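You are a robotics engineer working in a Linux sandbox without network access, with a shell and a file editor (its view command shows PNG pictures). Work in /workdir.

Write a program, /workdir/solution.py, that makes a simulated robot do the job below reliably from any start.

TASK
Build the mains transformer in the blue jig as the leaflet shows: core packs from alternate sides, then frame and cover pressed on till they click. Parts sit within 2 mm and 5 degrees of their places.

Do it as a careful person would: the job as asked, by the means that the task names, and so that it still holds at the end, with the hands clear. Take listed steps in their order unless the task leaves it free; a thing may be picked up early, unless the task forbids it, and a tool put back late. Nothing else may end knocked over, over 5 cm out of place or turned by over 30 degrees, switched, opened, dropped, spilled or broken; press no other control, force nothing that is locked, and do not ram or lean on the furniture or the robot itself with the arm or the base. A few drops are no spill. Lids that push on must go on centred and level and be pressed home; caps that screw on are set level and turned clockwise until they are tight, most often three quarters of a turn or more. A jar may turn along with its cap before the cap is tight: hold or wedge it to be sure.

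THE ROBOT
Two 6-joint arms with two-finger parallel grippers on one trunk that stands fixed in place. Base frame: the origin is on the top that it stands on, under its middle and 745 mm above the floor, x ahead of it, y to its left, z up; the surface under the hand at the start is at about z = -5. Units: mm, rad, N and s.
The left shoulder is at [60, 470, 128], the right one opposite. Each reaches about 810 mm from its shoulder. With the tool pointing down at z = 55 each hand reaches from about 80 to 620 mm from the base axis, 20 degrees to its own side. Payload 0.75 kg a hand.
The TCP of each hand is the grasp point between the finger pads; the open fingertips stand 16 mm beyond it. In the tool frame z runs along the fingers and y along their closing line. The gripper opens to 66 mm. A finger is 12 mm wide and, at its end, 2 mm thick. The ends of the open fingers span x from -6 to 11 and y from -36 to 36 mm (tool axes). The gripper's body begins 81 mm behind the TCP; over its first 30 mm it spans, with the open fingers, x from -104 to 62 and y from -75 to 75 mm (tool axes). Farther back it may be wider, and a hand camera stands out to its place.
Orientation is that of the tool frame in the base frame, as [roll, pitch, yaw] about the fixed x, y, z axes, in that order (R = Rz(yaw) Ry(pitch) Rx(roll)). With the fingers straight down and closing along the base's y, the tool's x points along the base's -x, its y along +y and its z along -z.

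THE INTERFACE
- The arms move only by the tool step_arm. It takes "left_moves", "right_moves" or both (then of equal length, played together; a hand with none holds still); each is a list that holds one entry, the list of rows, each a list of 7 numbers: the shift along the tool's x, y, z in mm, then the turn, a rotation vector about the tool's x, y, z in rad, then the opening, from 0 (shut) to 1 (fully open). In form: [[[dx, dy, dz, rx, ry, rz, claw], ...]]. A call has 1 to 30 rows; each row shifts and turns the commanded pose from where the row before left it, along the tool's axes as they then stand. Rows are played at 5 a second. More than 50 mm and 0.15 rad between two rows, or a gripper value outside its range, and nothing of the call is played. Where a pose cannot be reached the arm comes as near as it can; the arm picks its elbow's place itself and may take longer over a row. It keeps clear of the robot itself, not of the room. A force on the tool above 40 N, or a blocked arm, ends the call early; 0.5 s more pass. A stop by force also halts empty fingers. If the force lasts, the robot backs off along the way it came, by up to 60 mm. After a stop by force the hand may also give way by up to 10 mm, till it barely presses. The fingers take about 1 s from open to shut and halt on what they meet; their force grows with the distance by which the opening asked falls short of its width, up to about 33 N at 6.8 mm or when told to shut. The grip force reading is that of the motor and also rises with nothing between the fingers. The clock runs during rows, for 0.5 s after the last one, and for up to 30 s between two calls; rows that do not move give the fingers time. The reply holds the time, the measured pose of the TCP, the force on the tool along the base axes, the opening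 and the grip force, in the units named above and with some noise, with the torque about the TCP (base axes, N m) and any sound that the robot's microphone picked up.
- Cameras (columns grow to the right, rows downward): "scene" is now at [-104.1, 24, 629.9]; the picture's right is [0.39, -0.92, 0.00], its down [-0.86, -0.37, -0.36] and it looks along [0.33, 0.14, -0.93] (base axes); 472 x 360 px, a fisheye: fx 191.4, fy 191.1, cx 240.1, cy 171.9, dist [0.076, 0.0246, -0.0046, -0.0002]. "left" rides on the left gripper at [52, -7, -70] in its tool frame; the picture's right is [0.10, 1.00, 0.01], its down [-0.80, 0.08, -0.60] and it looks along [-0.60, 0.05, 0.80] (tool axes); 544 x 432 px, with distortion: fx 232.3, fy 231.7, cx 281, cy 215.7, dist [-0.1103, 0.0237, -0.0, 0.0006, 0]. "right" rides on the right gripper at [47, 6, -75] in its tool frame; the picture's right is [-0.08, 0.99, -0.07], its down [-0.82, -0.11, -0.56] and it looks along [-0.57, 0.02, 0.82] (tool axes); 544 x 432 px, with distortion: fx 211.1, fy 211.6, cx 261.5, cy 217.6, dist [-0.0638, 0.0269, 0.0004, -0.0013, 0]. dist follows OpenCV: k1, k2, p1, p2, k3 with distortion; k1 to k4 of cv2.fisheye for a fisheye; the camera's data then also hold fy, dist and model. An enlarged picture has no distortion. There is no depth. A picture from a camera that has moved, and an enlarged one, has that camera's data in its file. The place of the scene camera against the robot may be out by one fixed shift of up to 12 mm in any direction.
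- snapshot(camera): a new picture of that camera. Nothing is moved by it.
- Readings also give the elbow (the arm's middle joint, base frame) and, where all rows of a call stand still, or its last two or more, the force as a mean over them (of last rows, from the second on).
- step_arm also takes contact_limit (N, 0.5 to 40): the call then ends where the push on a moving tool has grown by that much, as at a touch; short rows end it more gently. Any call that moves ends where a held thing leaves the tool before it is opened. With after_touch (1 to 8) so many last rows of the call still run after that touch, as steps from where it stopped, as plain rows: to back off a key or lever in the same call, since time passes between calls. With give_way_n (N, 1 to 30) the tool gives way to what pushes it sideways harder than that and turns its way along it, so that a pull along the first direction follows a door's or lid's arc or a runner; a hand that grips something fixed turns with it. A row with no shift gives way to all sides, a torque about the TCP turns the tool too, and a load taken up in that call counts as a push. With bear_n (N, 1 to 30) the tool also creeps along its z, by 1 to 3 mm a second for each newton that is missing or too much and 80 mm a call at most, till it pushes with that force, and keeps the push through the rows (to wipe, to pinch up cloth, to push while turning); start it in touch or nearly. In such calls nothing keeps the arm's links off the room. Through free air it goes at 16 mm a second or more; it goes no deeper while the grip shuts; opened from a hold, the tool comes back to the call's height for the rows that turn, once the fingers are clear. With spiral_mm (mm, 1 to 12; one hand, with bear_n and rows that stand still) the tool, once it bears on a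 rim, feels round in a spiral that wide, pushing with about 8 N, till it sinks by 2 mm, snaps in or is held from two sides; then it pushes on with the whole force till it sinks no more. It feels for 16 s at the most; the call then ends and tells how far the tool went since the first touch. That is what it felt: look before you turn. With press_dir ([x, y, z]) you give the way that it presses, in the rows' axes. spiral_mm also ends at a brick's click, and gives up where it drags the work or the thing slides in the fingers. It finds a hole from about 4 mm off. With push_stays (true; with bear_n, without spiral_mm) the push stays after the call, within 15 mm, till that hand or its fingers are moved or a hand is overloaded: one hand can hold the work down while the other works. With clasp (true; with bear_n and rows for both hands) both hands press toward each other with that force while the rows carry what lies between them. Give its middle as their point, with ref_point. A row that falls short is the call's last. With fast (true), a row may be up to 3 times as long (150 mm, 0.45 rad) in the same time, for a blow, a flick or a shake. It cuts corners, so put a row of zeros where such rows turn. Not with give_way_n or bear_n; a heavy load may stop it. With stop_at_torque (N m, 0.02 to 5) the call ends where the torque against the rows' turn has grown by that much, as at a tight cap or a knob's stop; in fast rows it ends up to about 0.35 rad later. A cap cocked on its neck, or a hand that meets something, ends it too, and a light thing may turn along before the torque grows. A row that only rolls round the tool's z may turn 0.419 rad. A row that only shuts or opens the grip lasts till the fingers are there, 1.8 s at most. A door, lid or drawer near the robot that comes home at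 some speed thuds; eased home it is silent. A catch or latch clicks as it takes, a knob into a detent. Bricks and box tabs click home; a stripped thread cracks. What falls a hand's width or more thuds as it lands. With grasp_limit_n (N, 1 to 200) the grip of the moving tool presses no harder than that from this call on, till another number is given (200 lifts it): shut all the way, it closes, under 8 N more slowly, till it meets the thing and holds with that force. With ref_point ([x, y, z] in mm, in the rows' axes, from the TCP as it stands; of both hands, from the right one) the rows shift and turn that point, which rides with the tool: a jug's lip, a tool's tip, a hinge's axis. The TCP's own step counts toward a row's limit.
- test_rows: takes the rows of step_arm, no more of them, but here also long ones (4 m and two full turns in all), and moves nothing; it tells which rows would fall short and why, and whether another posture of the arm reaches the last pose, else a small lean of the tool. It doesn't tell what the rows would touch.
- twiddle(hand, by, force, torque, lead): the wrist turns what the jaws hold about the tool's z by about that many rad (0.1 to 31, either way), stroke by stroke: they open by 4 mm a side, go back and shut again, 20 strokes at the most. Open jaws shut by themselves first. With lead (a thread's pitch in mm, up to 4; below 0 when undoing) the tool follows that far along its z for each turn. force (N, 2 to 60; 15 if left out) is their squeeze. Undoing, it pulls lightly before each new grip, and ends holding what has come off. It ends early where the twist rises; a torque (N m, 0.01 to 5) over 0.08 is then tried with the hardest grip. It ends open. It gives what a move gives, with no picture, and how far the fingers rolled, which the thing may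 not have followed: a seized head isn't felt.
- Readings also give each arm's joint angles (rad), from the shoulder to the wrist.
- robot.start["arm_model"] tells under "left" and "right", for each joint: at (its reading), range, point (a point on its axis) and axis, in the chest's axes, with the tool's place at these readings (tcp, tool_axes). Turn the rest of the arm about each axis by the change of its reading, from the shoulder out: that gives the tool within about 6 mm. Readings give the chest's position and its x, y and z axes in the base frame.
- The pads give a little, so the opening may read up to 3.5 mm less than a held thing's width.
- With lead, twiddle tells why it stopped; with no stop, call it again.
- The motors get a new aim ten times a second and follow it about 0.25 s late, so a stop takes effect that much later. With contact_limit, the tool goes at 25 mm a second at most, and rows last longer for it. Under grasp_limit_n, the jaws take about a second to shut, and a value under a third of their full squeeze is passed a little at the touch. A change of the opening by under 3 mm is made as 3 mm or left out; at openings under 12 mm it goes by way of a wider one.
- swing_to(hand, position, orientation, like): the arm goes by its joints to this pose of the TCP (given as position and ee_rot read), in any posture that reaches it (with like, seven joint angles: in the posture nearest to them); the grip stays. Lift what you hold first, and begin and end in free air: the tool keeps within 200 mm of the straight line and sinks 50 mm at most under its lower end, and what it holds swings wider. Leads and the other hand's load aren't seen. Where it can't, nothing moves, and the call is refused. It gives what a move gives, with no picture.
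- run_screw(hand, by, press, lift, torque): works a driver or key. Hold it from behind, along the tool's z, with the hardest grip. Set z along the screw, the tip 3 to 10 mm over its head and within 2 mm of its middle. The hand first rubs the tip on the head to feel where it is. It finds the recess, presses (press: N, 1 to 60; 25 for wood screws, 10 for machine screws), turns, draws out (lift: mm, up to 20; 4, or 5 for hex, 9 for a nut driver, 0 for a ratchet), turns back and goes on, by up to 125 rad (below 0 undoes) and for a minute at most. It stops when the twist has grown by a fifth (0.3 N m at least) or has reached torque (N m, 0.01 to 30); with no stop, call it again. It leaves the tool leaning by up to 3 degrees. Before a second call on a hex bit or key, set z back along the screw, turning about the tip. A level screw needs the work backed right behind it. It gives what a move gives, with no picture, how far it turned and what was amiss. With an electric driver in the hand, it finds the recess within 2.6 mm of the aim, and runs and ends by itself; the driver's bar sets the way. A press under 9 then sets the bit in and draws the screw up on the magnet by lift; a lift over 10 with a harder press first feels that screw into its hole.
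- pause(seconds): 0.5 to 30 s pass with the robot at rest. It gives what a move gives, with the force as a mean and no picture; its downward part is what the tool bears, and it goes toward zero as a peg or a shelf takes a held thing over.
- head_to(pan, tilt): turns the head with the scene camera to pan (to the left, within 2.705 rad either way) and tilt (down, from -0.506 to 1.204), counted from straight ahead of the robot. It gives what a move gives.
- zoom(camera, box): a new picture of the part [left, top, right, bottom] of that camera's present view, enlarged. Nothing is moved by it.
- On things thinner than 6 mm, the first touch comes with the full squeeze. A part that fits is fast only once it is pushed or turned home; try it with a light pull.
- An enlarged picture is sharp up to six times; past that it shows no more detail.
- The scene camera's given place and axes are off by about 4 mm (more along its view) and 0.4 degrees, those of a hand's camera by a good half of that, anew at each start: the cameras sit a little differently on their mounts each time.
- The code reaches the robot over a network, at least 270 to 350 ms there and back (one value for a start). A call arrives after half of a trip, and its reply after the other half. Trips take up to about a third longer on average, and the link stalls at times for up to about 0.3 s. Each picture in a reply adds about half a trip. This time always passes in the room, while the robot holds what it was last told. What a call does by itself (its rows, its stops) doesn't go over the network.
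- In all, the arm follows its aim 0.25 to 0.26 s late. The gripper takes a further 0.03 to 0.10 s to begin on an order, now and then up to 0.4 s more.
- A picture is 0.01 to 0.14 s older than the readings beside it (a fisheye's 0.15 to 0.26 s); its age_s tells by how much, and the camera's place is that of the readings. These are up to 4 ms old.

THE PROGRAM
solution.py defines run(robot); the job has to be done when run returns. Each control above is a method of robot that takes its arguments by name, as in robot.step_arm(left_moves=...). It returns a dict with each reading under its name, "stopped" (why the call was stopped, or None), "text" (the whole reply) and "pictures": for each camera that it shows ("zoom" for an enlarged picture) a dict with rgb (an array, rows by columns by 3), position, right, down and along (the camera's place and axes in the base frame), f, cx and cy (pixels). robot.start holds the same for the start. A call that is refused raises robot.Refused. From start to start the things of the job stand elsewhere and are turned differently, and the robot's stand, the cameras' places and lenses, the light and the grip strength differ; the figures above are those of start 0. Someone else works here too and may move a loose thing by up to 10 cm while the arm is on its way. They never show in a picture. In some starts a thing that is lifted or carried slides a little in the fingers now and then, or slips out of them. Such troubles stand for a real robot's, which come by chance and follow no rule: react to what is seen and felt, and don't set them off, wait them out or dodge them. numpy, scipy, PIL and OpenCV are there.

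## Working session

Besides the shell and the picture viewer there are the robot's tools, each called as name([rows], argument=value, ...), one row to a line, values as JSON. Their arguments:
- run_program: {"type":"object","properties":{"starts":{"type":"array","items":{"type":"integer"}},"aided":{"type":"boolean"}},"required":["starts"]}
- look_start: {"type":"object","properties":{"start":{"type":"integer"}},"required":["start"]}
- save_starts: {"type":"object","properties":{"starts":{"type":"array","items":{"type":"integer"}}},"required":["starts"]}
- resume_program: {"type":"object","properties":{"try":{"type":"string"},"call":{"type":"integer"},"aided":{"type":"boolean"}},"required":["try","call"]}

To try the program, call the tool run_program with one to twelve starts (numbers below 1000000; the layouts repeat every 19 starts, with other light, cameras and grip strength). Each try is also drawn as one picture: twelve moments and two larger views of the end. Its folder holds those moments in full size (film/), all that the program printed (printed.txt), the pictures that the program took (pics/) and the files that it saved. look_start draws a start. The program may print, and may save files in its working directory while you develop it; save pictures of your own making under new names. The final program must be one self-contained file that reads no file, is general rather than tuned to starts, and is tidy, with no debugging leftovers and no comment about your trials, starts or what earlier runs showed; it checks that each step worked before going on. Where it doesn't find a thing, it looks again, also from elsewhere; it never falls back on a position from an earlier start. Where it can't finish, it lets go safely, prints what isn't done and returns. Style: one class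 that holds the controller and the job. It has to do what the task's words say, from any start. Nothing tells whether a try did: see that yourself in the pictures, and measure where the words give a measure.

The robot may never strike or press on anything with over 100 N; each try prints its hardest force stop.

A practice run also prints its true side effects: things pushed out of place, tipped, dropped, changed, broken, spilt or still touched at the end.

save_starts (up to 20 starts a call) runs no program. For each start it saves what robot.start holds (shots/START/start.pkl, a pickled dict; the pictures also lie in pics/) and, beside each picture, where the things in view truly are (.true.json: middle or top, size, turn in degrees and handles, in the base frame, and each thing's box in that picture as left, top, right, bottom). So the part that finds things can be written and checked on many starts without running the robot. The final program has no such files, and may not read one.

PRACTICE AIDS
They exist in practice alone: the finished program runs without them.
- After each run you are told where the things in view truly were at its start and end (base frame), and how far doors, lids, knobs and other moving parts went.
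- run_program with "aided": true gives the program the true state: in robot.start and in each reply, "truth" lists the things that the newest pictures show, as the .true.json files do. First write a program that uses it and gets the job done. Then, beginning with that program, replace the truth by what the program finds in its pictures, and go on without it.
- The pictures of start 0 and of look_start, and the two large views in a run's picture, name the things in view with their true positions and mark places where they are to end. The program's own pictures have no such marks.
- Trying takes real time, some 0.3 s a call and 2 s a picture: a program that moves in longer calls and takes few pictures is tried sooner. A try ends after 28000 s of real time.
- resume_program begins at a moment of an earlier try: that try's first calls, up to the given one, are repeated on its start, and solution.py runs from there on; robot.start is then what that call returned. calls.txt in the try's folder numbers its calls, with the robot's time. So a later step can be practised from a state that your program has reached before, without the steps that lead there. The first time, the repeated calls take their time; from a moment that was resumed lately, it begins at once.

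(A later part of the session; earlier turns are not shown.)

run_program(starts=[124,125,126,127,128,129,130,131,132,133,134,135], aided=true)

```text
start 124: the program ran to its end; ended at 4169 s after 1841 calls; force stops 0; side effects: none; picture: runs/045_start124/film.png
truly, at the start (base frame, mm): mains coil middle [177.0, 154.0, 21.0], turned 106.0 degrees; e-shaped core pack middle [-87.0, -244.0, 9.0], turned 46.0 degrees; straight core pack middle [247.0, -12.0, 9.0], turned 139.0 degrees; e-shaped core pack middle [-29.0, -184.0, 9.0], turned 46.0 degrees; straight core pack middle [315.0, 55.0, 9.0], turned -120.0 degrees; e-shaped core pack middle [-143.0, -187.0, 9.0], turned 82.0 degrees; straight core pack middle [211.0, 18.0, 9.0], turned 65.0 degrees; e-shaped core pack middle [-108.0, -110.0, 9.0], turned -85.0 degrees; straight core pack middle [260.0, 93.0, 9.0], turned 139.0 degrees; clamp frame middle [364.0, -50.0, 10.0], turned 118.0 degrees; terminal cover middle [258.0, 195.0, -1.0], turned 140.0 degrees; short pack rest middle [253.0, 40.0, -2.0], turned 49.0 degrees
truly, at the end (base frame, mm): straight core pack middle [98.0, -77.0, 27.0], turned -135.0 degrees; straight core pack middle [70.0, -104.0, 52.0], turned 45.0 degrees; straight core pack middle [97.0, -78.0, 44.0], turned -135.0 degrees; clamp frame middle [84.0, -91.0, 42.0], turned 45.0 degrees; terminal cover middle [84.0, -91.0, 74.0], turned -135.0 degrees
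Step 7 has come undone, so step 9 is taken back.
Step 7 has come undone, so step 8 is taken back.
Step 7 has come undone, so step 7 is taken back.
Mishap in step 7: the fingers did not close on the I pack.
Mishap in step 9: no hand can take the I pack.
Step 7 has come undone, so step 9 is taken back.
Step 7 has come undone, so step 8 is taken back.
Step 7 has come undone, so step 7 is taken back.
Mishap in step 7: the fingers did not close on the I pack.
Mishap in step 7: the fingers did not close on the I pack.
Mishap in step 7: the I pack does not sit in its place.
Mishap in step 8: the E pack would not go home.
Mishap in step 8: the E pack would not go home.
Mishap in step 8: the E pack would not go home.
Mishap in step 8: the E pack would not go home.
Mishap in step 9: no hand can take the I pack.
Mishap in step 10: the frame would not go home.
The cover has clicked, but was not seen in its place.
The transformer is built; the frame and the cover have clicked.

start 125: the program ran to its end; ended at 3139 s after 1192 calls; force stops 2, the hardest at 44 N; side effects: none; picture: runs/045_start125/film.png
truly, at the start (base frame, mm): mains coil middle [282.0, 81.0, 23.0], turned 26.0 degrees; e-shaped core pack middle [42.0, -344.0, 13.0], turned 78.0 degrees; straight core pack middle [60.0, 175.0, 13.0], turned 20.0 degrees; e-shaped core pack middle [60.0, -256.0, 13.0], turned 78.0 degrees; straight core pack middle [105.0, 257.0, 13.0], turned 145.0 degrees; e-shaped core pack middle [-50.0, -325.0, 13.0], turned 78.0 degrees; straight core pack middle [7.0, 219.0, 13.0], turned 145.0 degrees; e-shaped core pack middle [-32.0, -238.0, 13.0], turned 78.0 degrees; straight core pack middle [57.0, 291.0, 13.0], turned 145.0 degrees; clamp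 frame middle [308.0, -66.0, 13.0], turned -176.0 degrees; terminal cover middle [172.0, 97.0, 3.0], turned -129.0 degrees; short pack rest middle [56.0, 238.0, 3.0], turned 55.0 degrees
truly, at the end (base frame, mm): mains coil middle [182.0, -238.0, 13.0], turned 0.0 degrees; e-shaped core pack middle [136.0, -240.0, 4.0], turned 4.0 degrees; e-shaped core pack middle [198.0, -237.0, 14.0], turned -180.0 degrees; straight core pack middle [114.0, -239.0, 0.0], turned -179.0 degrees; e-shaped core pack middle [-7.0, -162.0, 5.0], turned 137.0 degrees; straight core pack middle [148.0, -84.0, 28.0], turned -97.0 degrees; e-shaped core pack middle [167.0, -238.0, 0.0], turned 3.0 degrees; straight core pack middle [57.0, 291.0, 13.0], turned 145.0 degrees; clamp frame middle [308.0, -66.0, 13.0], turned -176.0 degrees; terminal cover middle [172.0, 97.0, 3.0], turned -129.0 degrees
Step 3 has come undone, so step 9 is taken back.
Step 3 has come undone, so step 8 is taken back.
Step 3 has come undone, so step 7 is taken back.
Step 3 has come undone, so step 6 is taken back.
Step 3 has come undone, so step 5 is taken back.
Step 3 has come undone, so step 4 is taken back.
Step 3 has come undone, so step 3 is taken back.
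Mishap in step 3: the I pack has shifted in the fingers.
Mishap in step 3: stopped in row 10 (right hand): the force on the tool passed its limit at 42 N (the readings are from after the stop); the commanded pose is now the measured one.
Mishap in step 3: the fingers did not close on the I pack.
Mishap in step 3: stopped in row 9 (right hand): the force on the tool passed its limit at 44 N (the readings are from after the stop); the commanded pose is now the measured one.
Mishap in step 3: the fingers did not close on the I pack.
Mishap in step 3: the I pack does not sit in its place.
Stopped, as the coil no longer stands in its pocket.  Not done: I pack, E pack, I pack, E pack, I pack, E pack, I pack, frame, cover.

start 126: the program ran to its end; ended at 2688 s after 973 calls; force stops 0; side effects: none; picture: runs/045_start126/film.png
truly, at the start (base frame, mm): mains coil middle [333.0, 210.0, 25.0], turned -122.0 degrees; e-shaped core pack middle [132.0, -299.0, 13.0], turned -128.0 degrees; straight core pack middle [156.0, 174.0, 13.0], turned -179.0 degrees; e-shaped core pack middle [155.0, -213.0, 13.0], turned 75.0 degrees; straight core pack middle [155.0, 259.0, 13.0], turned -179.0 degrees; e-shaped core pack middle [69.0, -275.0, 13.0], turned -18.0 degrees; straight core pack middle [88.0, 169.0, 13.0], turned -32.0 degrees; e-shaped core pack middle [68.0, -198.0, 13.0], turned -122.0 degrees; straight core pack middle [98.0, 258.0, 13.0], turned -179.0 degrees; clamp frame middle [227.0, 18.0, 14.0], turned -10.0 degrees; terminal cover middle [225.0, 442.0, 3.0], turned -164.0 degrees; short pack rest middle [127.0, 216.0, 2.0], turned 91.0 degrees; long pack rest middle [98.0, -245.0, 2.0], turned 75.0 degrees
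truly, at the end (base frame, mm): mains coil middle [-151.0, -256.0, 25.0], turned 44.0 degrees; straight core pack middle [99.0, 23.0, 31.0], turned 76.0 degrees; e-shaped core pack middle [-156.0, -260.0, 33.0], turned 44.0 degrees; e-shaped core pack middle [-148.0, -253.0, 25.0], turned -136.0 degrees; straight core pack middle [-138.0, -243.0, 33.0], turned -136.0 degrees; clamp frame middle [227.0, 18.0, 14.0], turned -10.0 degrees; terminal cover middle [225.0, 442.0, 3.0], turned -164.0 degrees; long pack rest middle [98.0, -245.0, 2.0], turned 75.0 degrees; short pack rest middle [127.0, 216.0, 2.0], turned 91.0 degrees
Mishap in step 5: the I pack would not go home.
Step 3 has come undone, so step 9 is taken back.
Step 3 has come undone, so step 8 is taken back.
Step 3 has come undone, so step 7 is taken back.
Step 3 has come undone, so step 6 is taken back.
Step 3 has come undone, so step 5 is taken back.
Step 3 has come undone, so step 4 is taken back.
Step 3 has come undone, so step 3 is taken back.
Mishap in step 3: the I pack does not sit in its place.
Stopped, as the coil no longer stands in its pocket.  Not done: I pack, E pack, I pack, E pack, I pack, E pack, I pack, frame, cover.

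start 127: the program ran to its end; ended at 1492 s after 745 calls; force stops 0; side effects: none; picture: runs/045_start127/film.png
truly, at the start (base frame, mm): mains coil middle [152.0, -140.0, 19.0], turned -115.0 degrees; e-shaped core pack middle [-44.0, -331.0, 8.0], turned 53.0 degrees; straight core pack middle [154.0, 22.0, 8.0], turned 133.0 degrees; e-shaped core pack middle [9.0, -262.0, 8.0], turned -158.0 degrees; straight core pack middle [220.0, 82.0, 8.0], turned 133.0 degrees; e-shaped core pack middle [-102.0, -287.0, 8.0], turned -143.0 degrees; straight core pack middle [114.0, 66.0, 8.0], turned 133.0 degrees; e-shaped core pack middle [-70.0, -210.0, 8.0], turned -90.0 degrees; straight core pack middle [179.0, 126.0, 8.0], turned 133.0 degrees; clamp frame middle [347.0, 42.0, 8.0], turned -61.0 degrees; terminal cover middle [251.0, 230.0, -2.0], turned -46.0 degrees; short pack rest middle [167.0, 74.0, -3.0], turned 43.0 degrees
truly, at the end (base frame, mm): mains coil middle [81.0, -90.0, 44.0], turned -137.0 degrees; e-shaped core pack middle [283.0, -103.0, -5.0], turned 1.0 degrees; straight core pack middle [107.0, -68.0, 25.0], turned -137.0 degrees; e-shaped core pack middle [273.0, -243.0, -5.0], turned -180.0 degrees; straight core pack middle [216.0, -244.0, -5.0], turned -180.0 degrees; e-shaped core pack middle [83.0, -88.0, 31.0], turned 43.0 degrees; straight core pack middle [66.0, -106.0, 25.0], turned 45.0 degrees; e-shaped core pack middle [42.0, -129.0, 25.0], turned 52.0 degrees; straight core pack middle [179.0, 126.0, 8.0], turned 133.0 degrees; clamp frame middle [347.0, 42.0, 8.0], turned -61.0 degrees; terminal cover middle [251.0, 230.0, -2.0], turned -46.0 degrees
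Step 7 has come undone, so step 9 is taken back.
Step 7 has come undone, so step 8 is taken back.
Step 7 has come undone, so step 7 is taken back.
Mishap in step 7: stopped in row 7 (right hand): the held thing left the tool; the commanded pose is now the measured one.
Mishap in step 7: the I pack has shifted in the fingers.
Mishap in step 7: the I pack would not go home.
Mishap in step 7: the I pack would not go home.
Mishap in step 7: the jig was not seen.
Stopped, as the coil no longer stands in its pocket.  Not done: I pack, E pack, I pack, frame, cover.

start 128: the program ran to its end; ended at 2715 s after 1108 calls; force stops 0; side effects: none; picture: runs/045_start128/film.png
truly, at the start (base frame, mm): mains coil middle [103.0, -195.0, 27.0], turned -75.0 degrees; e-shaped core pack middle [-167.0, -257.0, 16.0], turned 44.0 degrees; straight core pack middle [268.0, 4.0, 15.0], turned 148.0 degrees; e-shaped core pack middle [-103.0, -196.0, 16.0], turned -136.0 degrees; straight core pack middle [329.0, 68.0, 15.0], turned 27.0 degrees; e-shaped core pack middle [-238.0, -178.0, 16.0], turned 46.0 degrees; straight core pack middle [221.0, 33.0, 15.0], turned 148.0 degrees; e-shaped core pack middle [-166.0, -129.0, 16.0], turned 44.0 degrees; straight core pack middle [270.0, 98.0, 15.0], turned 154.0 degrees; clamp frame middle [187.0, 108.0, 16.0], turned -43.0 degrees; terminal cover middle [289.0, 200.0, 6.0], turned 70.0 degrees; short pack rest middle [267.0, 54.0, 5.0], turned 58.0 degrees
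truly, at the end (base frame, mm): mains coil middle [88.0, -168.0, 18.0], turned -106.0 degrees; e-shaped core pack middle [124.0, -122.0, 2.0], turned -144.0 degrees; straight core pack middle [47.0, -91.0, 33.0], turned -128.0 degrees; e-shaped core pack middle [84.0, -181.0, 22.0], turned 74.0 degrees; straight core pack middle [84.0, -135.0, 9.0], turned 143.0 degrees; e-shaped core pack middle [31.0, -111.0, 33.0], turned 54.0 degrees; straight core pack middle [144.0, -1.0, 3.0], turned -85.0 degrees; e-shaped core pack middle [90.0, -164.0, 2.0], turned -109.0 degrees; straight core pack middle [84.0, -178.0, 34.0], turned 74.0 degrees; clamp frame middle [187.0, 108.0, 16.0], turned -43.0 degrees; terminal cover middle [289.0, 200.0, 6.0], turned 70.0 degrees
Step 5 has come undone, so step 9 is taken back.
Step 5 has come undone, so step 8 is taken back.
Step 5 has come undone, so step 7 is taken back.
Step 5 has come undone, so step 6 is taken back.
Step 5 has come undone, so step 5 is taken back.
Mishap in step 5: the I pack has shifted in the fingers.
Mishap in step 5: the fingers did not close on the I pack.
Mishap in step 5: the I pack does not sit in its place.
Mishap in step 5: the I pack does not sit in its place.
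Stopped, as the coil no longer stands in its pocket.  Not done: I pack, E pack, I pack, E pack, I pack, frame, cover.

start 129: the program ran to its end; ended at 3503 s after 1314 calls; force stops 0; side effects: none; picture: runs/045_start129/film.png
truly, at the start (base frame, mm): mains coil middle [227.0, 75.0, 25.0], turned 95.0 degrees; e-shaped core pack middle [183.0, 349.0, 14.0], turned -160.0 degrees; straight core pack middle [80.0, -243.0, 14.0], turned -138.0 degrees; e-shaped core pack middle [104.0, 320.0, 14.0], turned -160.0 degrees; straight core pack middle [159.0, -251.0, 14.0], turned 76.0 degrees; e-shaped core pack middle [212.0, 266.0, 14.0], turned -160.0 degrees; straight core pack middle [90.0, -176.0, 14.0], turned 76.0 degrees; e-shaped core pack middle [133.0, 237.0, 14.0], turned -160.0 degrees; straight core pack middle [173.0, -197.0, 14.0], turned 76.0 degrees; clamp frame middle [209.0, -55.0, 14.0], turned 111.0 degrees; terminal cover middle [105.0, 153.0, 4.0], turned -104.0 degrees; short pack rest middle [125.0, -214.0, 3.0], turned -14.0 degrees; long pack rest middle [160.0, 294.0, 3.0], turned -160.0 degrees
truly, at the end (base frame, mm): mains coil middle [359.0, 26.0, 25.0], turned -90.0 degrees; e-shaped core pack middle [359.0, 39.0, 17.0], turned -89.0 degrees; straight core pack middle [80.0, -243.0, 14.0], turned -138.0 degrees; e-shaped core pack middle [358.0, 0.0, 9.0], turned 90.0 degrees; straight core pack middle [129.0, 16.0, 31.0], turned 80.0 degrees; e-shaped core pack middle [129.0, 46.0, 35.0], turned -93.0 degrees; e-shaped core pack middle [358.0, 33.0, 9.0], turned -90.0 degrees; straight core pack middle [351.0, 65.0, 1.0], turned 79.0 degrees; clamp frame middle [209.0, -55.0, 14.0],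 turned 111.0 degrees; terminal cover middle [105.0, 153.0, 4.0], turned -104.0 degrees; long pack rest middle [160.0, 294.0, 3.0], turned -160.0 degrees; short pack rest middle [125.0, -214.0, 3.0], turned -14.0 degrees
Step 7 has come undone, so step 9 is taken back.
Step 7 has come undone, so step 8 is taken back.
Mishap in step 8: the E pack has shifted in the fingers.
Step 7 has come undone, so step 7 is taken back.
Mishap in step 7: the I pack does not sit in its place.
Mishap in step 7: no hand can take the I pack.
Stopped, as too many tries have failed.  Not done: I pack, E pack, I pack, frame, cover.

start 130: the program ran to its end; ended at 1649 s after 756 calls; force stops 0; side effects: none; picture: runs/045_start130/film.png
truly, at the start (base frame, mm): mains coil middle [172.0, -187.0, 17.0], turned 173.0 degrees; e-shaped core pack middle [-131.0, -292.0, 8.0], turned -117.0 degrees; straight core pack middle [325.0, 118.0, 8.0], turned 144.0 degrees; e-shaped core pack middle [-57.0, -228.0, 8.0], turned 134.0 degrees; straight core pack middle [377.0, 190.0, 8.0], turned 144.0 degrees; e-shaped core pack middle [-189.0, -256.0, 8.0], turned 61.0 degrees; straight core pack middle [277.0, 153.0, 8.0], turned 144.0 degrees; e-shaped core pack middle [-160.0, -182.0, 8.0], turned -120.0 degrees; straight core pack middle [330.0, 225.0, 8.0], turned 144.0 degrees; clamp frame middle [199.0, 109.0, 7.0], turned 147.0 degrees; terminal cover middle [113.0, 49.0, -2.0], turned 116.0 degrees; short pack rest middle [327.0, 171.0, -3.0], turned 54.0 degrees
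truly, at the end (base frame, mm): mains coil middle [199.0, -91.0, 17.0], turned 136.0 degrees; e-shaped core pack middle [196.0, -88.0, 25.0], turned -44.0 degrees; straight core pack middle [109.0, -72.0, 22.0], turned 50.0 degrees; straight core pack middle [211.0, -103.0, 10.0], turned -44.0 degrees; straight core pack middle [122.0, -58.0, 23.0], turned -125.0 degrees; clamp frame middle [199.0, 109.0, 7.0], turned 147.0 degrees; terminal cover middle [113.0, 49.0, -2.0], turned 116.0 degrees; short pack rest middle [327.0, 171.0, -3.0], turned 54.0 degrees
Step 7 has come undone, so step 9 is taken back.
Step 7 has come undone, so step 8 is taken back.
Step 7 has come undone, so step 7 is taken back.
Mishap in step 7: the I pack does not sit in its place.
Stopped, as the coil no longer stands in its pocket.  Not done: I pack, E pack, I pack, frame, cover.

start 131: the program ran to its end; ended at 4200 s after 1748 calls; force stops 0; side effects: none; picture: runs/045_start131/film.png
truly, at the start (base frame, mm): mains coil middle [380.0, -76.0, 25.0], turned 86.0 degrees; e-shaped core pack middle [-7.0, -332.0, 14.0], turned -68.0 degrees; straight core pack middle [154.0, 70.0, 14.0], turned 135.0 degrees; e-shaped core pack middle [17.0, -244.0, 14.0], turned -153.0 degrees; straight core pack middle [217.0, 132.0, 14.0], turned 135.0 degrees; e-shaped core pack middle [-109.0, -294.0, 14.0], turned 71.0 degrees; straight core pack middle [112.0, 112.0, 14.0], turned 135.0 degrees; e-shaped core pack middle [-81.0, -211.0, 14.0], turned 71.0 degrees; straight core pack middle [175.0, 174.0, 14.0], turned 135.0 degrees; clamp frame middle [342.0, 118.0, 14.0], turned -94.0 degrees; terminal cover middle [92.0, -10.0, 4.0], turned 135.0 degrees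; short pack rest middle [164.0, 122.0, 3.0], turned 45.0 degrees
truly, at the end (base frame, mm): mains coil middle [292.0, -348.0, 14.0], turned 86.0 degrees; e-shaped core pack middle [285.0, -37.0, 0.0], turned 0.0 degrees; straight core pack middle [109.0, -133.0, 32.0], turned 56.0 degrees; e-shaped core pack middle [424.0, -108.0, 0.0], turned 90.0 degrees; straight core pack middle [154.0, -255.0, 0.0], turned 90.0 degrees; e-shaped core pack middle [371.0, -336.0, 7.0], turned -48.0 degrees; straight core pack middle [200.0, 16.0, 0.0], turned -134.0 degrees; e-shaped core pack middle [354.0, -177.0, 0.0], turned 135.0 degrees; straight core pack middle [386.0, -316.0, 1.0], turned 8.0 degrees; clamp frame middle [219.0, -160.0, 14.0], turned -180.0 degrees; terminal cover middle [92.0, -10.0, 4.0], turned 135.0 degrees
Step 5 has come undone, so step 9 is taken back.
Step 5 has come undone, so step 8 is taken back.
Step 5 has come undone, so step 7 is taken back.
Step 5 has come undone, so step 6 is taken back.
Step 5 has come undone, so step 5 is taken back.
Mishap in step 5: the fingers did not close on the I pack.
Mishap in step 5: the fingers did not close on the I pack.
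Mishap in step 5: the fingers did not close on the I pack.
Mishap in step 5: stopped in row 2 (right hand): the held thing left the tool; the commanded pose is now the measured one.
Mishap in step 10: the frame would not go home.
Mishap in step 10: the frame would not go home.
Step 3 has come undone, so step 9 is taken back.
Step 3 has come undone, so step 8 is taken back.
Step 3 has come undone, so step 7 is taken back.
Step 3 has come undone, so step 6 is taken back.
Step 3 has come undone, so step 5 is taken back.
Step 3 has come undone, so step 4 is taken back.
Step 3 has come undone, so step 3 is taken back.
Mishap in step 3: the I pack has shifted in the fingers.
Mishap in step 3: the I pack would not go home.
Mishap in step 3: the I pack would not go home.
Stopped, as the coil no longer stands in its pocket.  Not done: I pack, E pack, I pack, E pack, I pack, E pack, I pack, frame, cover.

start 132: the program ran to its end; ended at 1330 s after 647 calls; force stops 0; side effects: none; picture: runs/045_start132/film.png
truly, at the start (base frame, mm): mains coil middle [19.0, -202.0, 24.0], turned 129.0 degrees; e-shaped core pack middle [-78.0, -308.0, 14.0], turned 59.0 degrees; straight core pack middle [251.0, 6.0, 15.0], turned 127.0 degrees; e-shaped core pack middle [-32.0, -232.0, 14.0], turned 59.0 degrees; straight core pack middle [320.0, 57.0, 15.0], turned 127.0 degrees; e-shaped core pack middle [-158.0, -260.0, 14.0], turned 59.0 degrees; straight core pack middle [224.0, 32.0, 15.0], turned -62.0 degrees; e-shaped core pack middle [-102.0, -195.0, 14.0], turned -130.0 degrees; straight core pack middle [282.0, 118.0, 15.0], turned 45.0 degrees; clamp frame middle [97.0, 115.0, 14.0], turned -161.0 degrees; terminal cover middle [75.0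, 303.0, 4.0], turned 118.0 degrees; short pack rest middle [268.0, 55.0, 4.0], turned 37.0 degrees
truly, at the end (base frame, mm): mains coil middle [234.0, -152.0, 24.0], turned 46.0 degrees; e-shaped core pack middle [231.0, -155.0, 9.0], turned 46.0 degrees; straight core pack middle [129.0, -66.0, 30.0], turned -129.0 degrees; e-shaped core pack middle [239.0, -147.0, 32.0], turned -135.0 degrees; straight core pack middle [119.0, -80.0, 31.0], turned -55.0 degrees; e-shaped core pack middle [237.0, -149.0, 17.0], turned -134.0 degrees; straight core pack middle [222.0, -165.0, 17.0], turned -134.0 degrees; e-shaped core pack middle [229.0, -157.0, 24.0], turned 44.0 degrees; straight core pack middle [283.0, 118.0, 15.0], turned 45.0 degrees; clamp frame middle [97.0, 115.0, 14.0], turned -161.0 degrees; terminal cover middle [75.0, 303.0, 4.0], turned 118.0 degrees
Step 7 has come undone, so step 9 is taken back.
Step 7 has come undone, so step 8 is taken back.
Step 7 has come undone, so step 7 is taken back.
Mishap in step 7: the I pack does not sit in its place.
Stopped, as the coil no longer stands in its pocket.  Not done: I pack, E pack, I pack, frame, cover.

start 133: the program ran to its end; ended at 2811 s after 1095 calls; force stops 0; side effects: none; picture: runs/045_start133/film.png
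truly, at the start (base frame, mm): mains coil middle [337.0, 232.0, 23.0], turned 157.0 degrees; e-shaped core pack middle [-100.0, -210.0, 13.0], turned 28.0 degrees; straight core pack middle [241.0, 66.0, 13.0], turned 152.0 degrees; e-shaped core pack middle [-21.0, -169.0, 13.0], turned 28.0 degrees; straight core pack middle [306.0, 115.0, 13.0], turned 123.0 degrees; e-shaped core pack middle [-143.0, -128.0, 13.0], turned 28.0 degrees; straight core pack middle [200.0, 116.0, 13.0], turned 123.0 degrees; e-shaped core pack middle [-75.0, -79.0, 13.0], turned -104.0 degrees; straight core pack middle [282.0, 155.0, 13.0], turned -83.0 degrees; clamp frame middle [125.0, -189.0, 13.0], turned 32.0 degrees; terminal cover middle [243.0, 409.0, 3.0], turned 55.0 degrees; short pack rest middle [253.0, 116.0, 2.0], turned 33.0 degrees
truly, at the end (base frame, mm): mains coil middle [83.0, 143.0, 18.0], turned 84.0 degrees; straight core pack middle [124.0, -9.0, 29.0], turned -134.0 degrees; e-shaped core pack middle [82.0, 127.0, 16.0], turned 84.0 degrees; straight core pack middle [108.0, -24.0, 29.0], turned -45.0 degrees; e-shaped core pack middle [373.0, 45.0, -1.0], turned 44.0 degrees; straight core pack middle [97.0, -37.0, 29.0], turned -136.0 degrees; e-shaped core pack middle [87.0, 169.0, 7.0], turned -102.0 degrees; straight core pack middle [91.0, 190.0, -1.0], turned 79.0 degrees; clamp frame middle [125.0, -189.0, 13.0], turned 32.0 degrees; terminal cover middle [243.0, 409.0, 3.0], turned 55.0 degrees
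Mishap in step 8: there is no free way for the arm.
Mishap in step 8: there is no free way for the arm.
Step 5 has come undone, so step 9 is taken back.
Step 5 has come undone, so step 8 is taken back.
Step 5 has come undone, so step 7 is taken back.
Step 5 has come undone, so step 6 is taken back.
Step 5 has come undone, so step 5 is taken back.
Mishap in step 5: the I pack does not sit in its place.
Mishap in step 5: the I pack has shifted in the fingers.
Mishap in step 5: the I pack does not sit in its place.
Stopped, as the coil no longer stands in its pocket.  Not done: I pack, E pack, I pack, E pack, I pack, frame, cover.

start 134: the program ran to its end; ended at 2067 s after 821 calls; force stops 0; side effects: none; picture: runs/045_start134/film.png
truly, at the start (base frame, mm): mains coil middle [265.0, 99.0, 29.0], turned 98.0 degrees; e-shaped core pack middle [96.0, 307.0, 18.0], turned -179.0 degrees; straight core pack middle [64.0, -188.0, 17.0], turned 55.0 degrees; e-shaped core pack middle [20.0, 302.0, 18.0], turned 3.0 degrees; straight core pack middle [138.0, -239.0, 17.0], turned 55.0 degrees; e-shaped core pack middle [92.0, 222.0, 18.0], turned -141.0 degrees; straight core pack middle [88.0, -146.0, 17.0], turned -80.0 degrees; e-shaped core pack middle [11.0, 215.0, 18.0], turned -50.0 degrees; straight core pack middle [162.0, -199.0, 17.0], turned -51.0 degrees; clamp frame middle [176.0, 298.0, 19.0], turned 99.0 degrees; terminal cover middle [231.0, -1.0, 8.0], turned -41.0 degrees; short pack rest middle [118.0, -189.0, 6.0], turned -35.0 degrees; long pack rest middle [55.0, 261.0, 7.0], turned -179.0 degrees
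truly, at the end (base frame, mm): mains coil middle [230.0, -117.0, 29.0], turned -45.0 degrees; e-shaped core pack middle [100.0, 46.0, 36.0], turned -89.0 degrees; straight core pack middle [97.0, -39.0, 12.0], turned -89.0 degrees; e-shaped core pack middle [234.0, -122.0, 21.0], turned 135.0 degrees; straight core pack middle [272.0, -74.0, 4.0], turned -169.0 degrees; e-shaped core pack middle [254.0, -140.0, 4.0], turned 135.0 degrees; straight core pack middle [88.0, -146.0, 17.0], turned -80.0 degrees; e-shaped core pack middle [227.0, -113.0, 13.0], turned -45.0 degrees; straight core pack middle [217.0, -104.0, 21.0], turned 135.0 degrees; clamp frame middle [176.0, 298.0, 19.0], turned 99.0 degrees; terminal cover middle [231.0, -1.0, 8.0], turned -41.0 degrees
Step 3 has come undone, so step 9 is taken back.
Step 3 has come undone, so step 8 is taken back.
Step 3 has come undone, so step 7 is taken back.
Step 3 has come undone, so step 6 is taken back.
Step 3 has come undone, so step 5 is taken back.
Step 3 has come undone, so step 4 is taken back.
Step 3 has come undone, so step 3 is taken back.
Mishap in step 3: the I pack does not sit in its place.
Stopped, as the coil no longer stands in its pocket.  Not done: I pack, E pack, I pack, E pack, I pack, E pack, I pack, frame, cover.

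start 135: the program ran to its end; ended at 3098 s after 1363 calls; force stops 0; side effects: ei i1 was dropped, not set down; picture: runs/045_start135/film.png
truly, at the start (base frame, mm): mains coil middle [21.0, 337.0, 27.0], turned -144.0 degrees; e-shaped core pack middle [-17.0, -263.0, 16.0], turned 58.0 degrees; straight core pack middle [344.0, 81.0, 16.0], turned 144.0 degrees; e-shaped core pack middle [5.0, -174.0, 16.0], turned 64.0 degrees; straight core pack middle [405.0, 151.0, 16.0], turned 55.0 degrees; e-shaped core pack middle [-113.0, -211.0, 16.0], turned 64.0 degrees; straight core pack middle [305.0, 117.0, 16.0], turned -93.0 degrees; e-shaped core pack middle [-84.0, -139.0, 16.0], turned -32.0 degrees; straight core pack middle [348.0, 188.0, 16.0], turned 144.0 degrees; clamp frame middle [122.0, 307.0, 17.0], turned 51.0 degrees; terminal cover middle [303.0, 21.0, 7.0], turned 55.0 degrees; short pack rest middle [346.0, 134.0, 6.0], turned 54.0 degrees
truly, at the end (base frame, mm): mains coil middle [111.0, -64.0, 51.0], turned 60.0 degrees; e-shaped core pack middle [114.0, -59.0, 44.0], turned -120.0 degrees; straight core pack middle [210.0, -109.0, 3.0], turned -1.0 degrees; e-shaped core pack middle [93.0, 20.0, 11.0], turned 52.0 degrees; straight core pack middle [74.0, 20.0, 3.0], turned -107.0 degrees; e-shaped core pack middle [69.0, -136.0, 25.0], turned 59.0 degrees; straight core pack middle [60.0, -154.0, 3.0], turned -116.0 degrees; e-shaped core pack middle [115.0, -57.0, 37.0], turned -120.0 degrees; straight core pack middle [126.0, -38.0, 33.0], turned 60.0 degrees; clamp frame middle [122.0, 307.0, 17.0], turned 51.0 degrees; terminal cover middle [303.0, 21.0, 7.0], turned 55.0 degrees
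Mishap in step 8: the E pack would not go home.
Step 3 has come undone, so step 9 is taken back.
Step 3 has come undone, so step 8 is taken back.
Step 3 has come undone, so step 7 is taken back.
Step 3 has come undone, so step 6 is taken back.
Step 3 has come undone, so step 5 is taken back.
Step 3 has come undone, so step 4 is taken back.
Step 3 has come undone, so step 3 is taken back.
Mishap in step 3: the I pack would not go home.
Mishap in step 3: the I pack would not go home.
Mishap in step 5: stopped in row 6 (left hand): the held thing left the tool; the commanded pose is now the measured one.
Mishap in step 7: the I pack does not sit in its place.
Mishap in step 7: stopped in row 15 (right hand): the held thing left the tool; the commanded pose is now the measured one.
Mishap in step 7: the I pack would not go home.
Mishap in step 7: the I pack would not go home.
Stopped, as the coil no longer stands in its pocket.  Not done: I pack, E pack, I pack, frame, cover.
```

```bash
cd /workdir && for s in 124 125 126 127 128 129 130 131 132 133 134 135; do echo == $s; python lg.py 045 $s 0 99999 'SKIP| core ' | cut -c1-150; done; cat lg.py
```

```text
== 124
[0] SKIP {6}
[506] V160 core (4,) [np.float64(0.0)] 1.150
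[512] V162 core (2, 6) [np.float64(0.0), np.float64(0.4)] 1.433
[990] V289 core (4,) [np.float64(0.0)] 1.150
[996] V291 core (2, 6) [np.float64(0.0), np.float64(0.5)] 1.436
[1702] V478 core (4,) [np.float64(0.0)] 1.150
[1708] V480 core (2, 6) [np.float64(-0.0), np.float64(-0.0)] 1.439
== 125
[0] SKIP {2}
[594] V180 core (4,) [np.float64(0.0)] 1.273
[600] V182 core (2, 6) [np.float64(0.7), np.float64(0.0)] 1.350
== 126
[0] SKIP {2}
[617] V190 core (4,) [np.float64(0.0)] 1.310
[623] V192 core (2, 6) [np.float64(0.5), np.float64(0.0)] 1.475
== 127
[0] SKIP {6}
[531] V165 core (4,) [np.float64(0.0)] 1.151
[537] V167 core (2, 6) [np.float64(0.0), np.float64(0.3)] 1.395
== 128
[0] SKIP {4}
[595] V174 core (4,) [np.float64(0.4)] 1.275
[601] V176 core (2, 6) [np.float64(0.0), np.float64(0.0)] 1.472
== 129
[0] SKIP {6}
[579] V166 core (4,) [np.float64(0.0)] 1.149
[585] V168 core (2, 6) [np.float64(0.0), np.float64(0.6)] 1.364
== 130
[0] SKIP {6}
[607] V175 core (4,) [np.float64(0.0)] 1.360
[613] V177 core (2, 6) [np.float64(0.0), np.float64(0.3)] 1.354
== 131
[0] SKIP {4}
[520] V160 core (4,) [np.float64(0.6)] 1.275
[526] V162 core (2, 6) [np.float64(0.0), np.float64(0.0)] 1.360
[1136] V330 core (4,) [np.float64(0.0)] 1.272
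[1142] V332 core (2, 6) [np.float64(0.0), np.float64(0.0)] 1.360
[1331] V360 core (4,) [np.float64(-0.0)] 1.272
[1337] V362 core (2, 6) [np.float64(0.0), np.float64(0.0)] 1.360
== 132
[0] SKIP {6}
[498] V159 core (4,) [np.float64(0.0)] 1.472
[504] V161 core (2, 6) [np.float64(0.0), np.float64(0.5)] 1.479
== 133
[0] SKIP {4}
[591] V168 core (4,) [np.float64(0.4)] 1.475
[598] V170 core (2, 6) [np.float64(0.0), np.float64(0.0)] 1.498
== 134
[0] SKIP {2}
[483] V159 core (4,) [np.float64(0.0)] 1.288
[489] V161 core (2, 6) [np.float64(0.5), np.float64(0.0)] 1.475
== 135
[0] SKIP {2}
[526] V163 core (4,) [np.float64(-0.0)] 1.358
[532] V165 core (2, 6) [np.float64(0.6), np.float64(0.0)] 1.475
"""lg.py run start [from to] [regex]"""
import sys,re,glob
f=glob.glob(f'/workdir/runs/{int(sys.argv[1]):03d}_start{sys.argv[2]}/log.txt')[0]
a,b=(int(sys.argv[3]),int(sys.argv[4])) if len(sys.argv)>4 else (0,99999)
pat=sys.argv[5] if len(sys.argv)>5 else sys.argv[3] if len(sys.argv)==4 else '.'
for l in open(f):
    m=re.match(r'\[(\d+)\]',l)
    if m and a<=int(m[1])<=b and re.search(pat,l): print(re.sub(r'(\.\d)\d+(?=[^\[]*\])',r'\1',re.sub(' +',' ',l.strip()))[:330])
```

```bash
cd /workdir && python lg.py 045 132 | tail -120 | cut -c1-220
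```

```text
[472] V149 match jig 0.888 [ 0.2 0.0 0.4 -0.1 0.1 -0.0]
[473] V150 match coil 0.948 [-0.0 0.4 0.2 0.3 -0.2 -0.5 ]
[473] RESULT 0 coil [ 0.2 0.4 0.5 -0.3 -0.2 -0.3]
[474] V151 match E pack 0.898 [ 1.2 1.7 -0.2 -0.0 0.1 -2.7]
[474] RESULT 7 E pack [-1.6 0.0 0.0 -0.1 -0. -2.1]
[475] V152 match I pack 0.979 [-0.3 0.5 -0.2 -0.2 0.1 0.1]
[475] RESULT 8 I pack [ 0.1 -0.3 -0.3 -0.1 0.0 0.6 ]
[479] V153 match jig 0.872 [-0.3 -0.3 0.2 -0.0 0.1 -0.0]
[480] settle 0 [ 0.4 0.3 0.2 -0.2 0.0 -0.1] None
[482] settle 1 [ 0.0 0.2 -0.2 0.0 0.0 -0.0] None
[483] pinched 45.559 [ 0.5 0.2 -0.1]
[488] V154 match jig 0.886 [-0.1 -0.0 -0.1 -0. 0.0 -0.0]
[489] V155 match coil 0.940 [ 0.4 0.2 0.0 0.1 -0.0 -0.0]
[489] RESULT 0 coil [ 0.6 0.3 0.6 -0.3 -0.2 -0.3]
[490] V156 match E pack 0.937 [-0.3 -1.6 -0.2 -0.2 -0.4 2.2 ]
[490] RESULT 7 E pack [ 0.2 0.7 -0.1 0.3 0.1 0.0]
[491] V157 match I pack 0.919 [ 0.4 -0.1 0.2 -0.1 0. -0.5]
[491] RESULT 8 I pack [-0.1 -0.7 -0.0 -0.1 0.0 0.0]
[491] TRUE ma 118,-80,45 y52 t0 | e- 116,-84,30 y52 t0 | st 130,-66,30 y-129 t0 | e- 121,-77,53 y-128 t0 | st 107,-95,53 y-128 t0 | e- 121,-77,38 y-128 t0 | st 107,-95,38 y-128 t0 | e- 113,-86,45 y49 t0
[497] V158 match jig 0.873 [-0.0 -0.7 0.8 -0.1 -0.6 -0.1 ]
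[498] V159 core (4,) [np.float64(0.0)] 1.472
[503] V160 match jig 0.897 [-0.8 0.7 -0.7 0.0 0.1 -0.1]
[504] V161 core (2, 6) [np.float64(0.0), np.float64(0.5)] 1.479
[504] CHECKPOINT frame robot time 925.900 real 853.724
[504] plan 4.174 right [109.6 -96. 48.2] [-1. 0. -0.] 52 [ 215. -175. -2.9]
[509] V162 match I pack 0.962 [-0.8 0.5 -0.7 0.1 -0.1 0.3]
[509] V163 match I pack 0.963 [-0.0 0.0 -0.0 0.0 -0.0 0. ]
[509] V164 match I pack 0.661 [-0.4 -0.2 1.0 -0.0 0.0 -0.7]
[509] CHECKPOINT I pack robot time 948.100 real 871.173
[509] plan 6.686 right [108.7 -95.4 47.5 ] [-0.7 0. 0.6] 48 [ 215. -175. -2.9]
[513] V165 match I pack 0.982 [ 0.0 -0.6 0.4 0.0 -0.0 0.1]
[513] V166 match I pack 0.983 [-0. -0.0 0.0 0.0 -0.0 0.0]
[513] V167 match I pack 0.847 [-0.2 -0.2 -0.2 -0. -0. -0.0]
[517] V168 match I pack 0.956 [ 0.0 0.3 -0.0 0. -0.0 0.0]
[518] settle 1 [-0.9 -0.3 0.9 0.0 0.1 -0.0] None
[519] settle 0 [-0.2 0.3 -0.1 0.2 -0.1 -0.1 ] None
[520] closed 51.600 52.067 31.300 [0.2 0.3 0.1]
[523] V169 match I pack 0.726 [-1.1 -1.2 -3.2 -6.4 5.2 -0.1]
[523] V170 match I pack 0.895 [-1.2 -1.5 -3.4 -8.0 6.5 0.1]
[523] berth 2.917 [ 215. -175. 0.9] [0. 0. 1.]
[524] lower 0.000 [ 3.1 -0.9 35.4 0.1 -0.6 -0.2] [0.5, 0.0, 5.4]
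[525] lower 0.250 [ 2.3 -0.7 34.6 0.1 -0.5 -0.2] [2.0, 2.8, 11.4]
[526] lower 0.575 [ 1.6 -0.9 35.1 0.0 -0.2 -0.1] [-0.3, -1.0, 0.1]
[527] lower 0.997 [ 0.6 -0.0 35.1 0.1 0.0 -0.0] [0.7, 1.6, 2.7]
[530] CHECKPOINT I pack robot time 997.100 real 928.583
[530] plan 3.597 right [123.4 -78.9 48.0] [ 1. -0. -0.] 50 [307.1 -51.0 -2.9]
[534] V171 match E pack 0.218 [13.3 21.1 13.9 0.2 0.1 0.1]
[538] V172 scan 0.449
[542] V173 scan 0.454
[547] V174 scan 0.616
[550] V175 scan 0.681
[550] found E pack 0.630 [ 226.3 -154.3 17.7] 132.608 [-0.0 0.8 0.5]
[550] CHECKPOINT E pack robot time 1078.700 real 1733.308
[550] plan 1.587 right [131.7 -68.3 40.5] [-1. 0. -0.] 30 None
[554] V176 match I pack 0.082 [-0.6 1.1 0.0 -0.0 -0.0 4.5]
[558] V177 scan 0.587
[562] V178 scan 0.705
[567] V179 scan 0.753
[567] found I pack 0.689 [120.6 68.3 13.4] -149.207 [-0.0 0.6 0.7]
[567] CHECKPOINT I pack robot time 1143.100 real 1984.103
[567] plan 0.245 right [ 215.5 -174.5 -3.5 ] [-1. 0. -0.] 16 None
[571] V180 match I pack 0.635 [10.8 8. 25.3 0.4 -0.4 -1.4]
[571] V181 match E pack 0.468 [ 1.3 0.8 -1.4 0.7 -0.6 -1.6]
[571] V182 match I pack 0.690 [-0.0 -0.0 0.9 0.0 -0.0 0.1]
[571] V183 match I pack 0.745 [-0.2 -0.5 -0.7 0.0 -0.0 0.7]
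[571] CHECKPOINT I pack robot time 1179.400 real 2005.399
[571] plan 6.988 right [ 229.7 -164.1 22.3] [-0.7 0. -0.7] 36 [307.1 -51.0 -2.9]
[575] V184 match I pack 0.671 [-5.3 -2.9 11.2 0.1 -0.2 2.6]
[575] V185 match E pack 0.561 [-1. -4.7 4.6 -0.6 0.6 -2.0]
[575] V186 match I pack 0.683 [-0.4 -0.1 0.8 0.0 -0.0 0.0]
[575] V187 match I pack 0.750 [ 0.8 0.6 -1.1 0.0 0.0 -0.5]
[575] CHECKPOINT I pack robot time 1194.600 real 2039.859
[575] plan 1.691 right [ 223.1 -169.1 27.4] [-1. 0. -0.] 15 None
[579] V188 match I pack 0.749 [-0.4 1.6 0.4 -0.0 0.0 -3.6]
[579] V189 match E pack 0.361 [ 1.4 -2.1 -3.2 -0.5 0.7 -2.1 ]
[579] V190 match I pack 0.755 [ 0. -0.0 0.1 -0.0 0.0 -0.1]
[579] V191 match I pack 0.639 [-0. -0.2 -0.7 0.0 -0.0 -0.2]
[583] V192 match I pack 0.874 [-0.2 -0.1 0.2 -0.0 -0.0 1.2]
[584] settle 1 [-0.5 0.1 0.3 0.1 -0.0 0.1] None
[585] settle 0 [ 0.3 0.2 0.2 0.2 -0.2 -0.0] None
[586] closed 50.900 52.067 32.000 [0.0 0.1 0.7]
[589] V193 match I pack 0.957 [-0.1 -0.1 -0.1 -0.5 0.2 0.4]
[589] CHECKPOINT held robot time 1221.600 real 2062.939
[593] V194 match I pack 0.979 [-0.0 -0.0 -0.1 -0.3 0.3 0.0]
[595] V195 match jig 0.954 [-0.0 0.0 0.0 0.1 -0.1 -0.0]
[596] settle 0 [ 0.2 0.0 -0.1 0.0 -0. 0.1] None
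[598] V196 match I pack 0.960 [ 0.1 0.1 0.1 0.0 -0.2 0.1]
[600] V197 match jig 0.958 [ 0.3 -0.1 -0.0 -0.0 -0.1 -0.0]
[600] settle 0 [ 0.4 -0.2 -0.2 -0.0 0.2 -0.0] None
[600] slide 0.000 [-4.2 -0.4 2.6 0.1 0.1 0.0] [1.8, 7.3, -0.8]
[601] slide 0.000 [ 0.1 -1. -0.5 0.0 -0.1 0.0] [1.1, 7.5, -2.1]
[607] settle 5 [-0.0 0.6 1.2 0.4 -0.0 -0.0] (0, 0, -0.3)
[609] V198 match I pack 0.959 [-0. -0. 0.4 -0.0 -0.0 -0.1]
[611] V199 match jig 0.949 [-0.2 0.2 -0.1 -0.0 -0.0 -0.0]
[611] seen [ 0.5 1.1 -0.6 0.5 -0.2 -0.0]
[616] V200 match jig 0.965 [-0.0 -0.0 -0.1 -0.0 -0.0 0.0]
[617] V201 match coil 0.401 [-1.2 -0.4 0.4 0.2 -0.4 0.3]
[617] V202 match coil 0.442 [ 1.8 2.3 0.7 -4.3 2.5 -1.3 ]
[618] V203 match E pack 0.433 [-2.3 1.8 0.4 0.1 0.3 0.3]
[618] V204 match E pack 0.410 [ 4.9 -0.7 0.7 3.3 -1.2 1.5]
[619] V205 match I pack 0.651 [ 1.4 -3.8 -0.2 0.1 -0.0 -0.1]
[619] RESULT 6 I pack [ 2.5 4.7 -0.9 0.5 -0.1 -0.2]
[624] V206 match jig 0.950 [-0.2 -0.1 -0.1 0.1 -0.0 0.0]
[625] settle 0 [ 0.2 0.5 2.0 0.3 -0.1 -0.0] None
[626] settle 0 [-0.0 0.1 0.9 0.3 -0.1 0. ] None
[627] pinched 0.000 [0.2 0.0 3.2 ]
[632] V207 match jig 0.953 [-0.1 0.1 0.0 0.0 -0.1 0.0]
[632] TRUE st 129,-66,30 y-129 t0 | st 119,-80,31 y-55 t90
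[632] MISHAP the I pack does not sit in its place
[632] CHECKPOINT mishap robot time 1300.100 real 2131.153
[633] CHECKPOINT I pack robot time 1304.000 real 2132.984
[636] V208 match jig 0.956 [-0.0 0.3 -0.1 -0.0 -0.1 0.0]
[637] V209 match coil 0.380 [-1.6 -2.0 0.3 0.4 -0.4 0.1]
[637] V210 match coil 0.318 [ 6.0 6.1 -1.9 -0.0 -0.1 -1.2]
[640] V211 match jig 0.918 [-1.0 -0.1 -0.2 0.0 -0.2 0.1]
[641] V212 match coil 0.216 [-1.5 -0.0 0.3 -0.2 -0.4 -0.3]
[641] V213 match coil 0.253 [-2.0 12.9 -4.4 -4.1 2.9 -2.3]
[644] V214 match jig 0.947 [ 0.1 -0.4 -0.1 -0.1 -0.1 -0.0]
[645] V215 match coil 0.533 [ 0.5 0.2 0.6 0.7 -0.5 -0.3]
[645] V216 match coil 0.482 [-1.5 -2.7 1.3 -0.4 1.2 -2.6]
```

```bash
cd /workdir && sed -n 290,368p src/h_job.py
```

```text
        if not plans:
            raise LookupError(f"there is no place to set the {step.shape.name} down")
        DBG.say('berth', plans[0].cost, middle(plans[0].berth), up_of(plans[0].berth))  # dbg
        self.travel(shift(z=20) @ plans[0].berth.pose @ inv(self.held.pose))
        self.set_down(plans[0].berth)

    # ---- putting a part in its place

    def aim(self, place):
        """The tool pose that brings the held part to a place on the jig."""
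        return self.jig.pose @ place @ inv(self.held.pose)

    def off(self, place):
        """How far the held part is from a place on the jig, along the place's axes."""
        return gap(frame(), inv(self.jig.pose @ place) @ self.in_hand().pose)

    def watch(self):
        """Measures the jig and the held part from where the hand is."""
        if self.held:
            self.check_held()
        for _ in range(2):
            if self.locate(self.jig, JIG_SLOTS):
                return
            self.forget(JIG_SLOTS, (5, 5, 3, 0, 0, 0.03), 0.7)
        raise RuntimeError("the jig was not seen")

    def lower(self, place, hardest, close=1.0):
        """Lowers the held part bit by bit, pushing harder (N) where it sticks.

        Tells whether it has come close (mm) to the height of its place.
        """
        force = 0.0
        for _ in range(60):
            height = -self.miss(self.aim(place))[2]
            DBG.say('lower', force, self.off(place) * DBG.U, self.reading[self.arm.hand + '_force'])  # dbg
            if height < close or force > hardest:
                break
            if force:
                self.trim(self.aim(shift(z=height - 1) @ place), 0.4, 2, (0, 0, -force))
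            else:
                self.glide(self.aim(shift(z=max(height - 5, close - 1.8)) @ place), 2.0)
            sunk = height + self.miss(self.aim(place))[2]
            if sunk > (2 if force else 3):
                force = 0.0
            elif sunk < 0.5 or not force:
                force = 1.3 * force + 0.25
        return height < close

    def thread(self, step):
        """Eases the held E pack into the coil, by too little to tip it; tells whether it is in."""
        for _ in range(5):
            if not self.sits(0):
                break
            before, within = (self.site(step) @ shift(-x * self.scale, 0, 0.5) for x in (29, 22.5))
            if self.settle(self.aim(before), 0.5, 0.7, (0, 0, -0.1)) > 2.5:
                self.watch()
                continue
            self.glide(self.aim(within), 2.0)
            self.settle(self.aim(within), 1.5, 1.0, (0, 0, -0.3), 3)
            self.watch()
            standing = self.sits(0)
            leg = apply(self.in_hand().pose, np.multiply((18, 0, LAYER / 2), self.scale))
            reached = COIL.high[0] * self.scale - abs(apply(inv(self.assembly()[0].pose), leg)[0])
            DBG.say('thread', standing, reached, self.off(within) * DBG.U)  # dbg
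            if standing and reached > 1.3:
                return True
            self.glide(self.way_out)
            self.watch()
        return False

    def slide(self, place):
        """Slides the held pack towards the coil, easing it sideways where it catches."""
        ahead, force = (self.jig.pose @ place)[:3, 0], 0.0
        while force <= 3 and self.off(place)[2] < 5:
            short = -self.off(place)[0]
            DBG.say('slide', force, self.off(place) * DBG.U, self.reading[self.arm.hand + '_force'])  # dbg
            if short < 0.6:
                return True
            if force:
```

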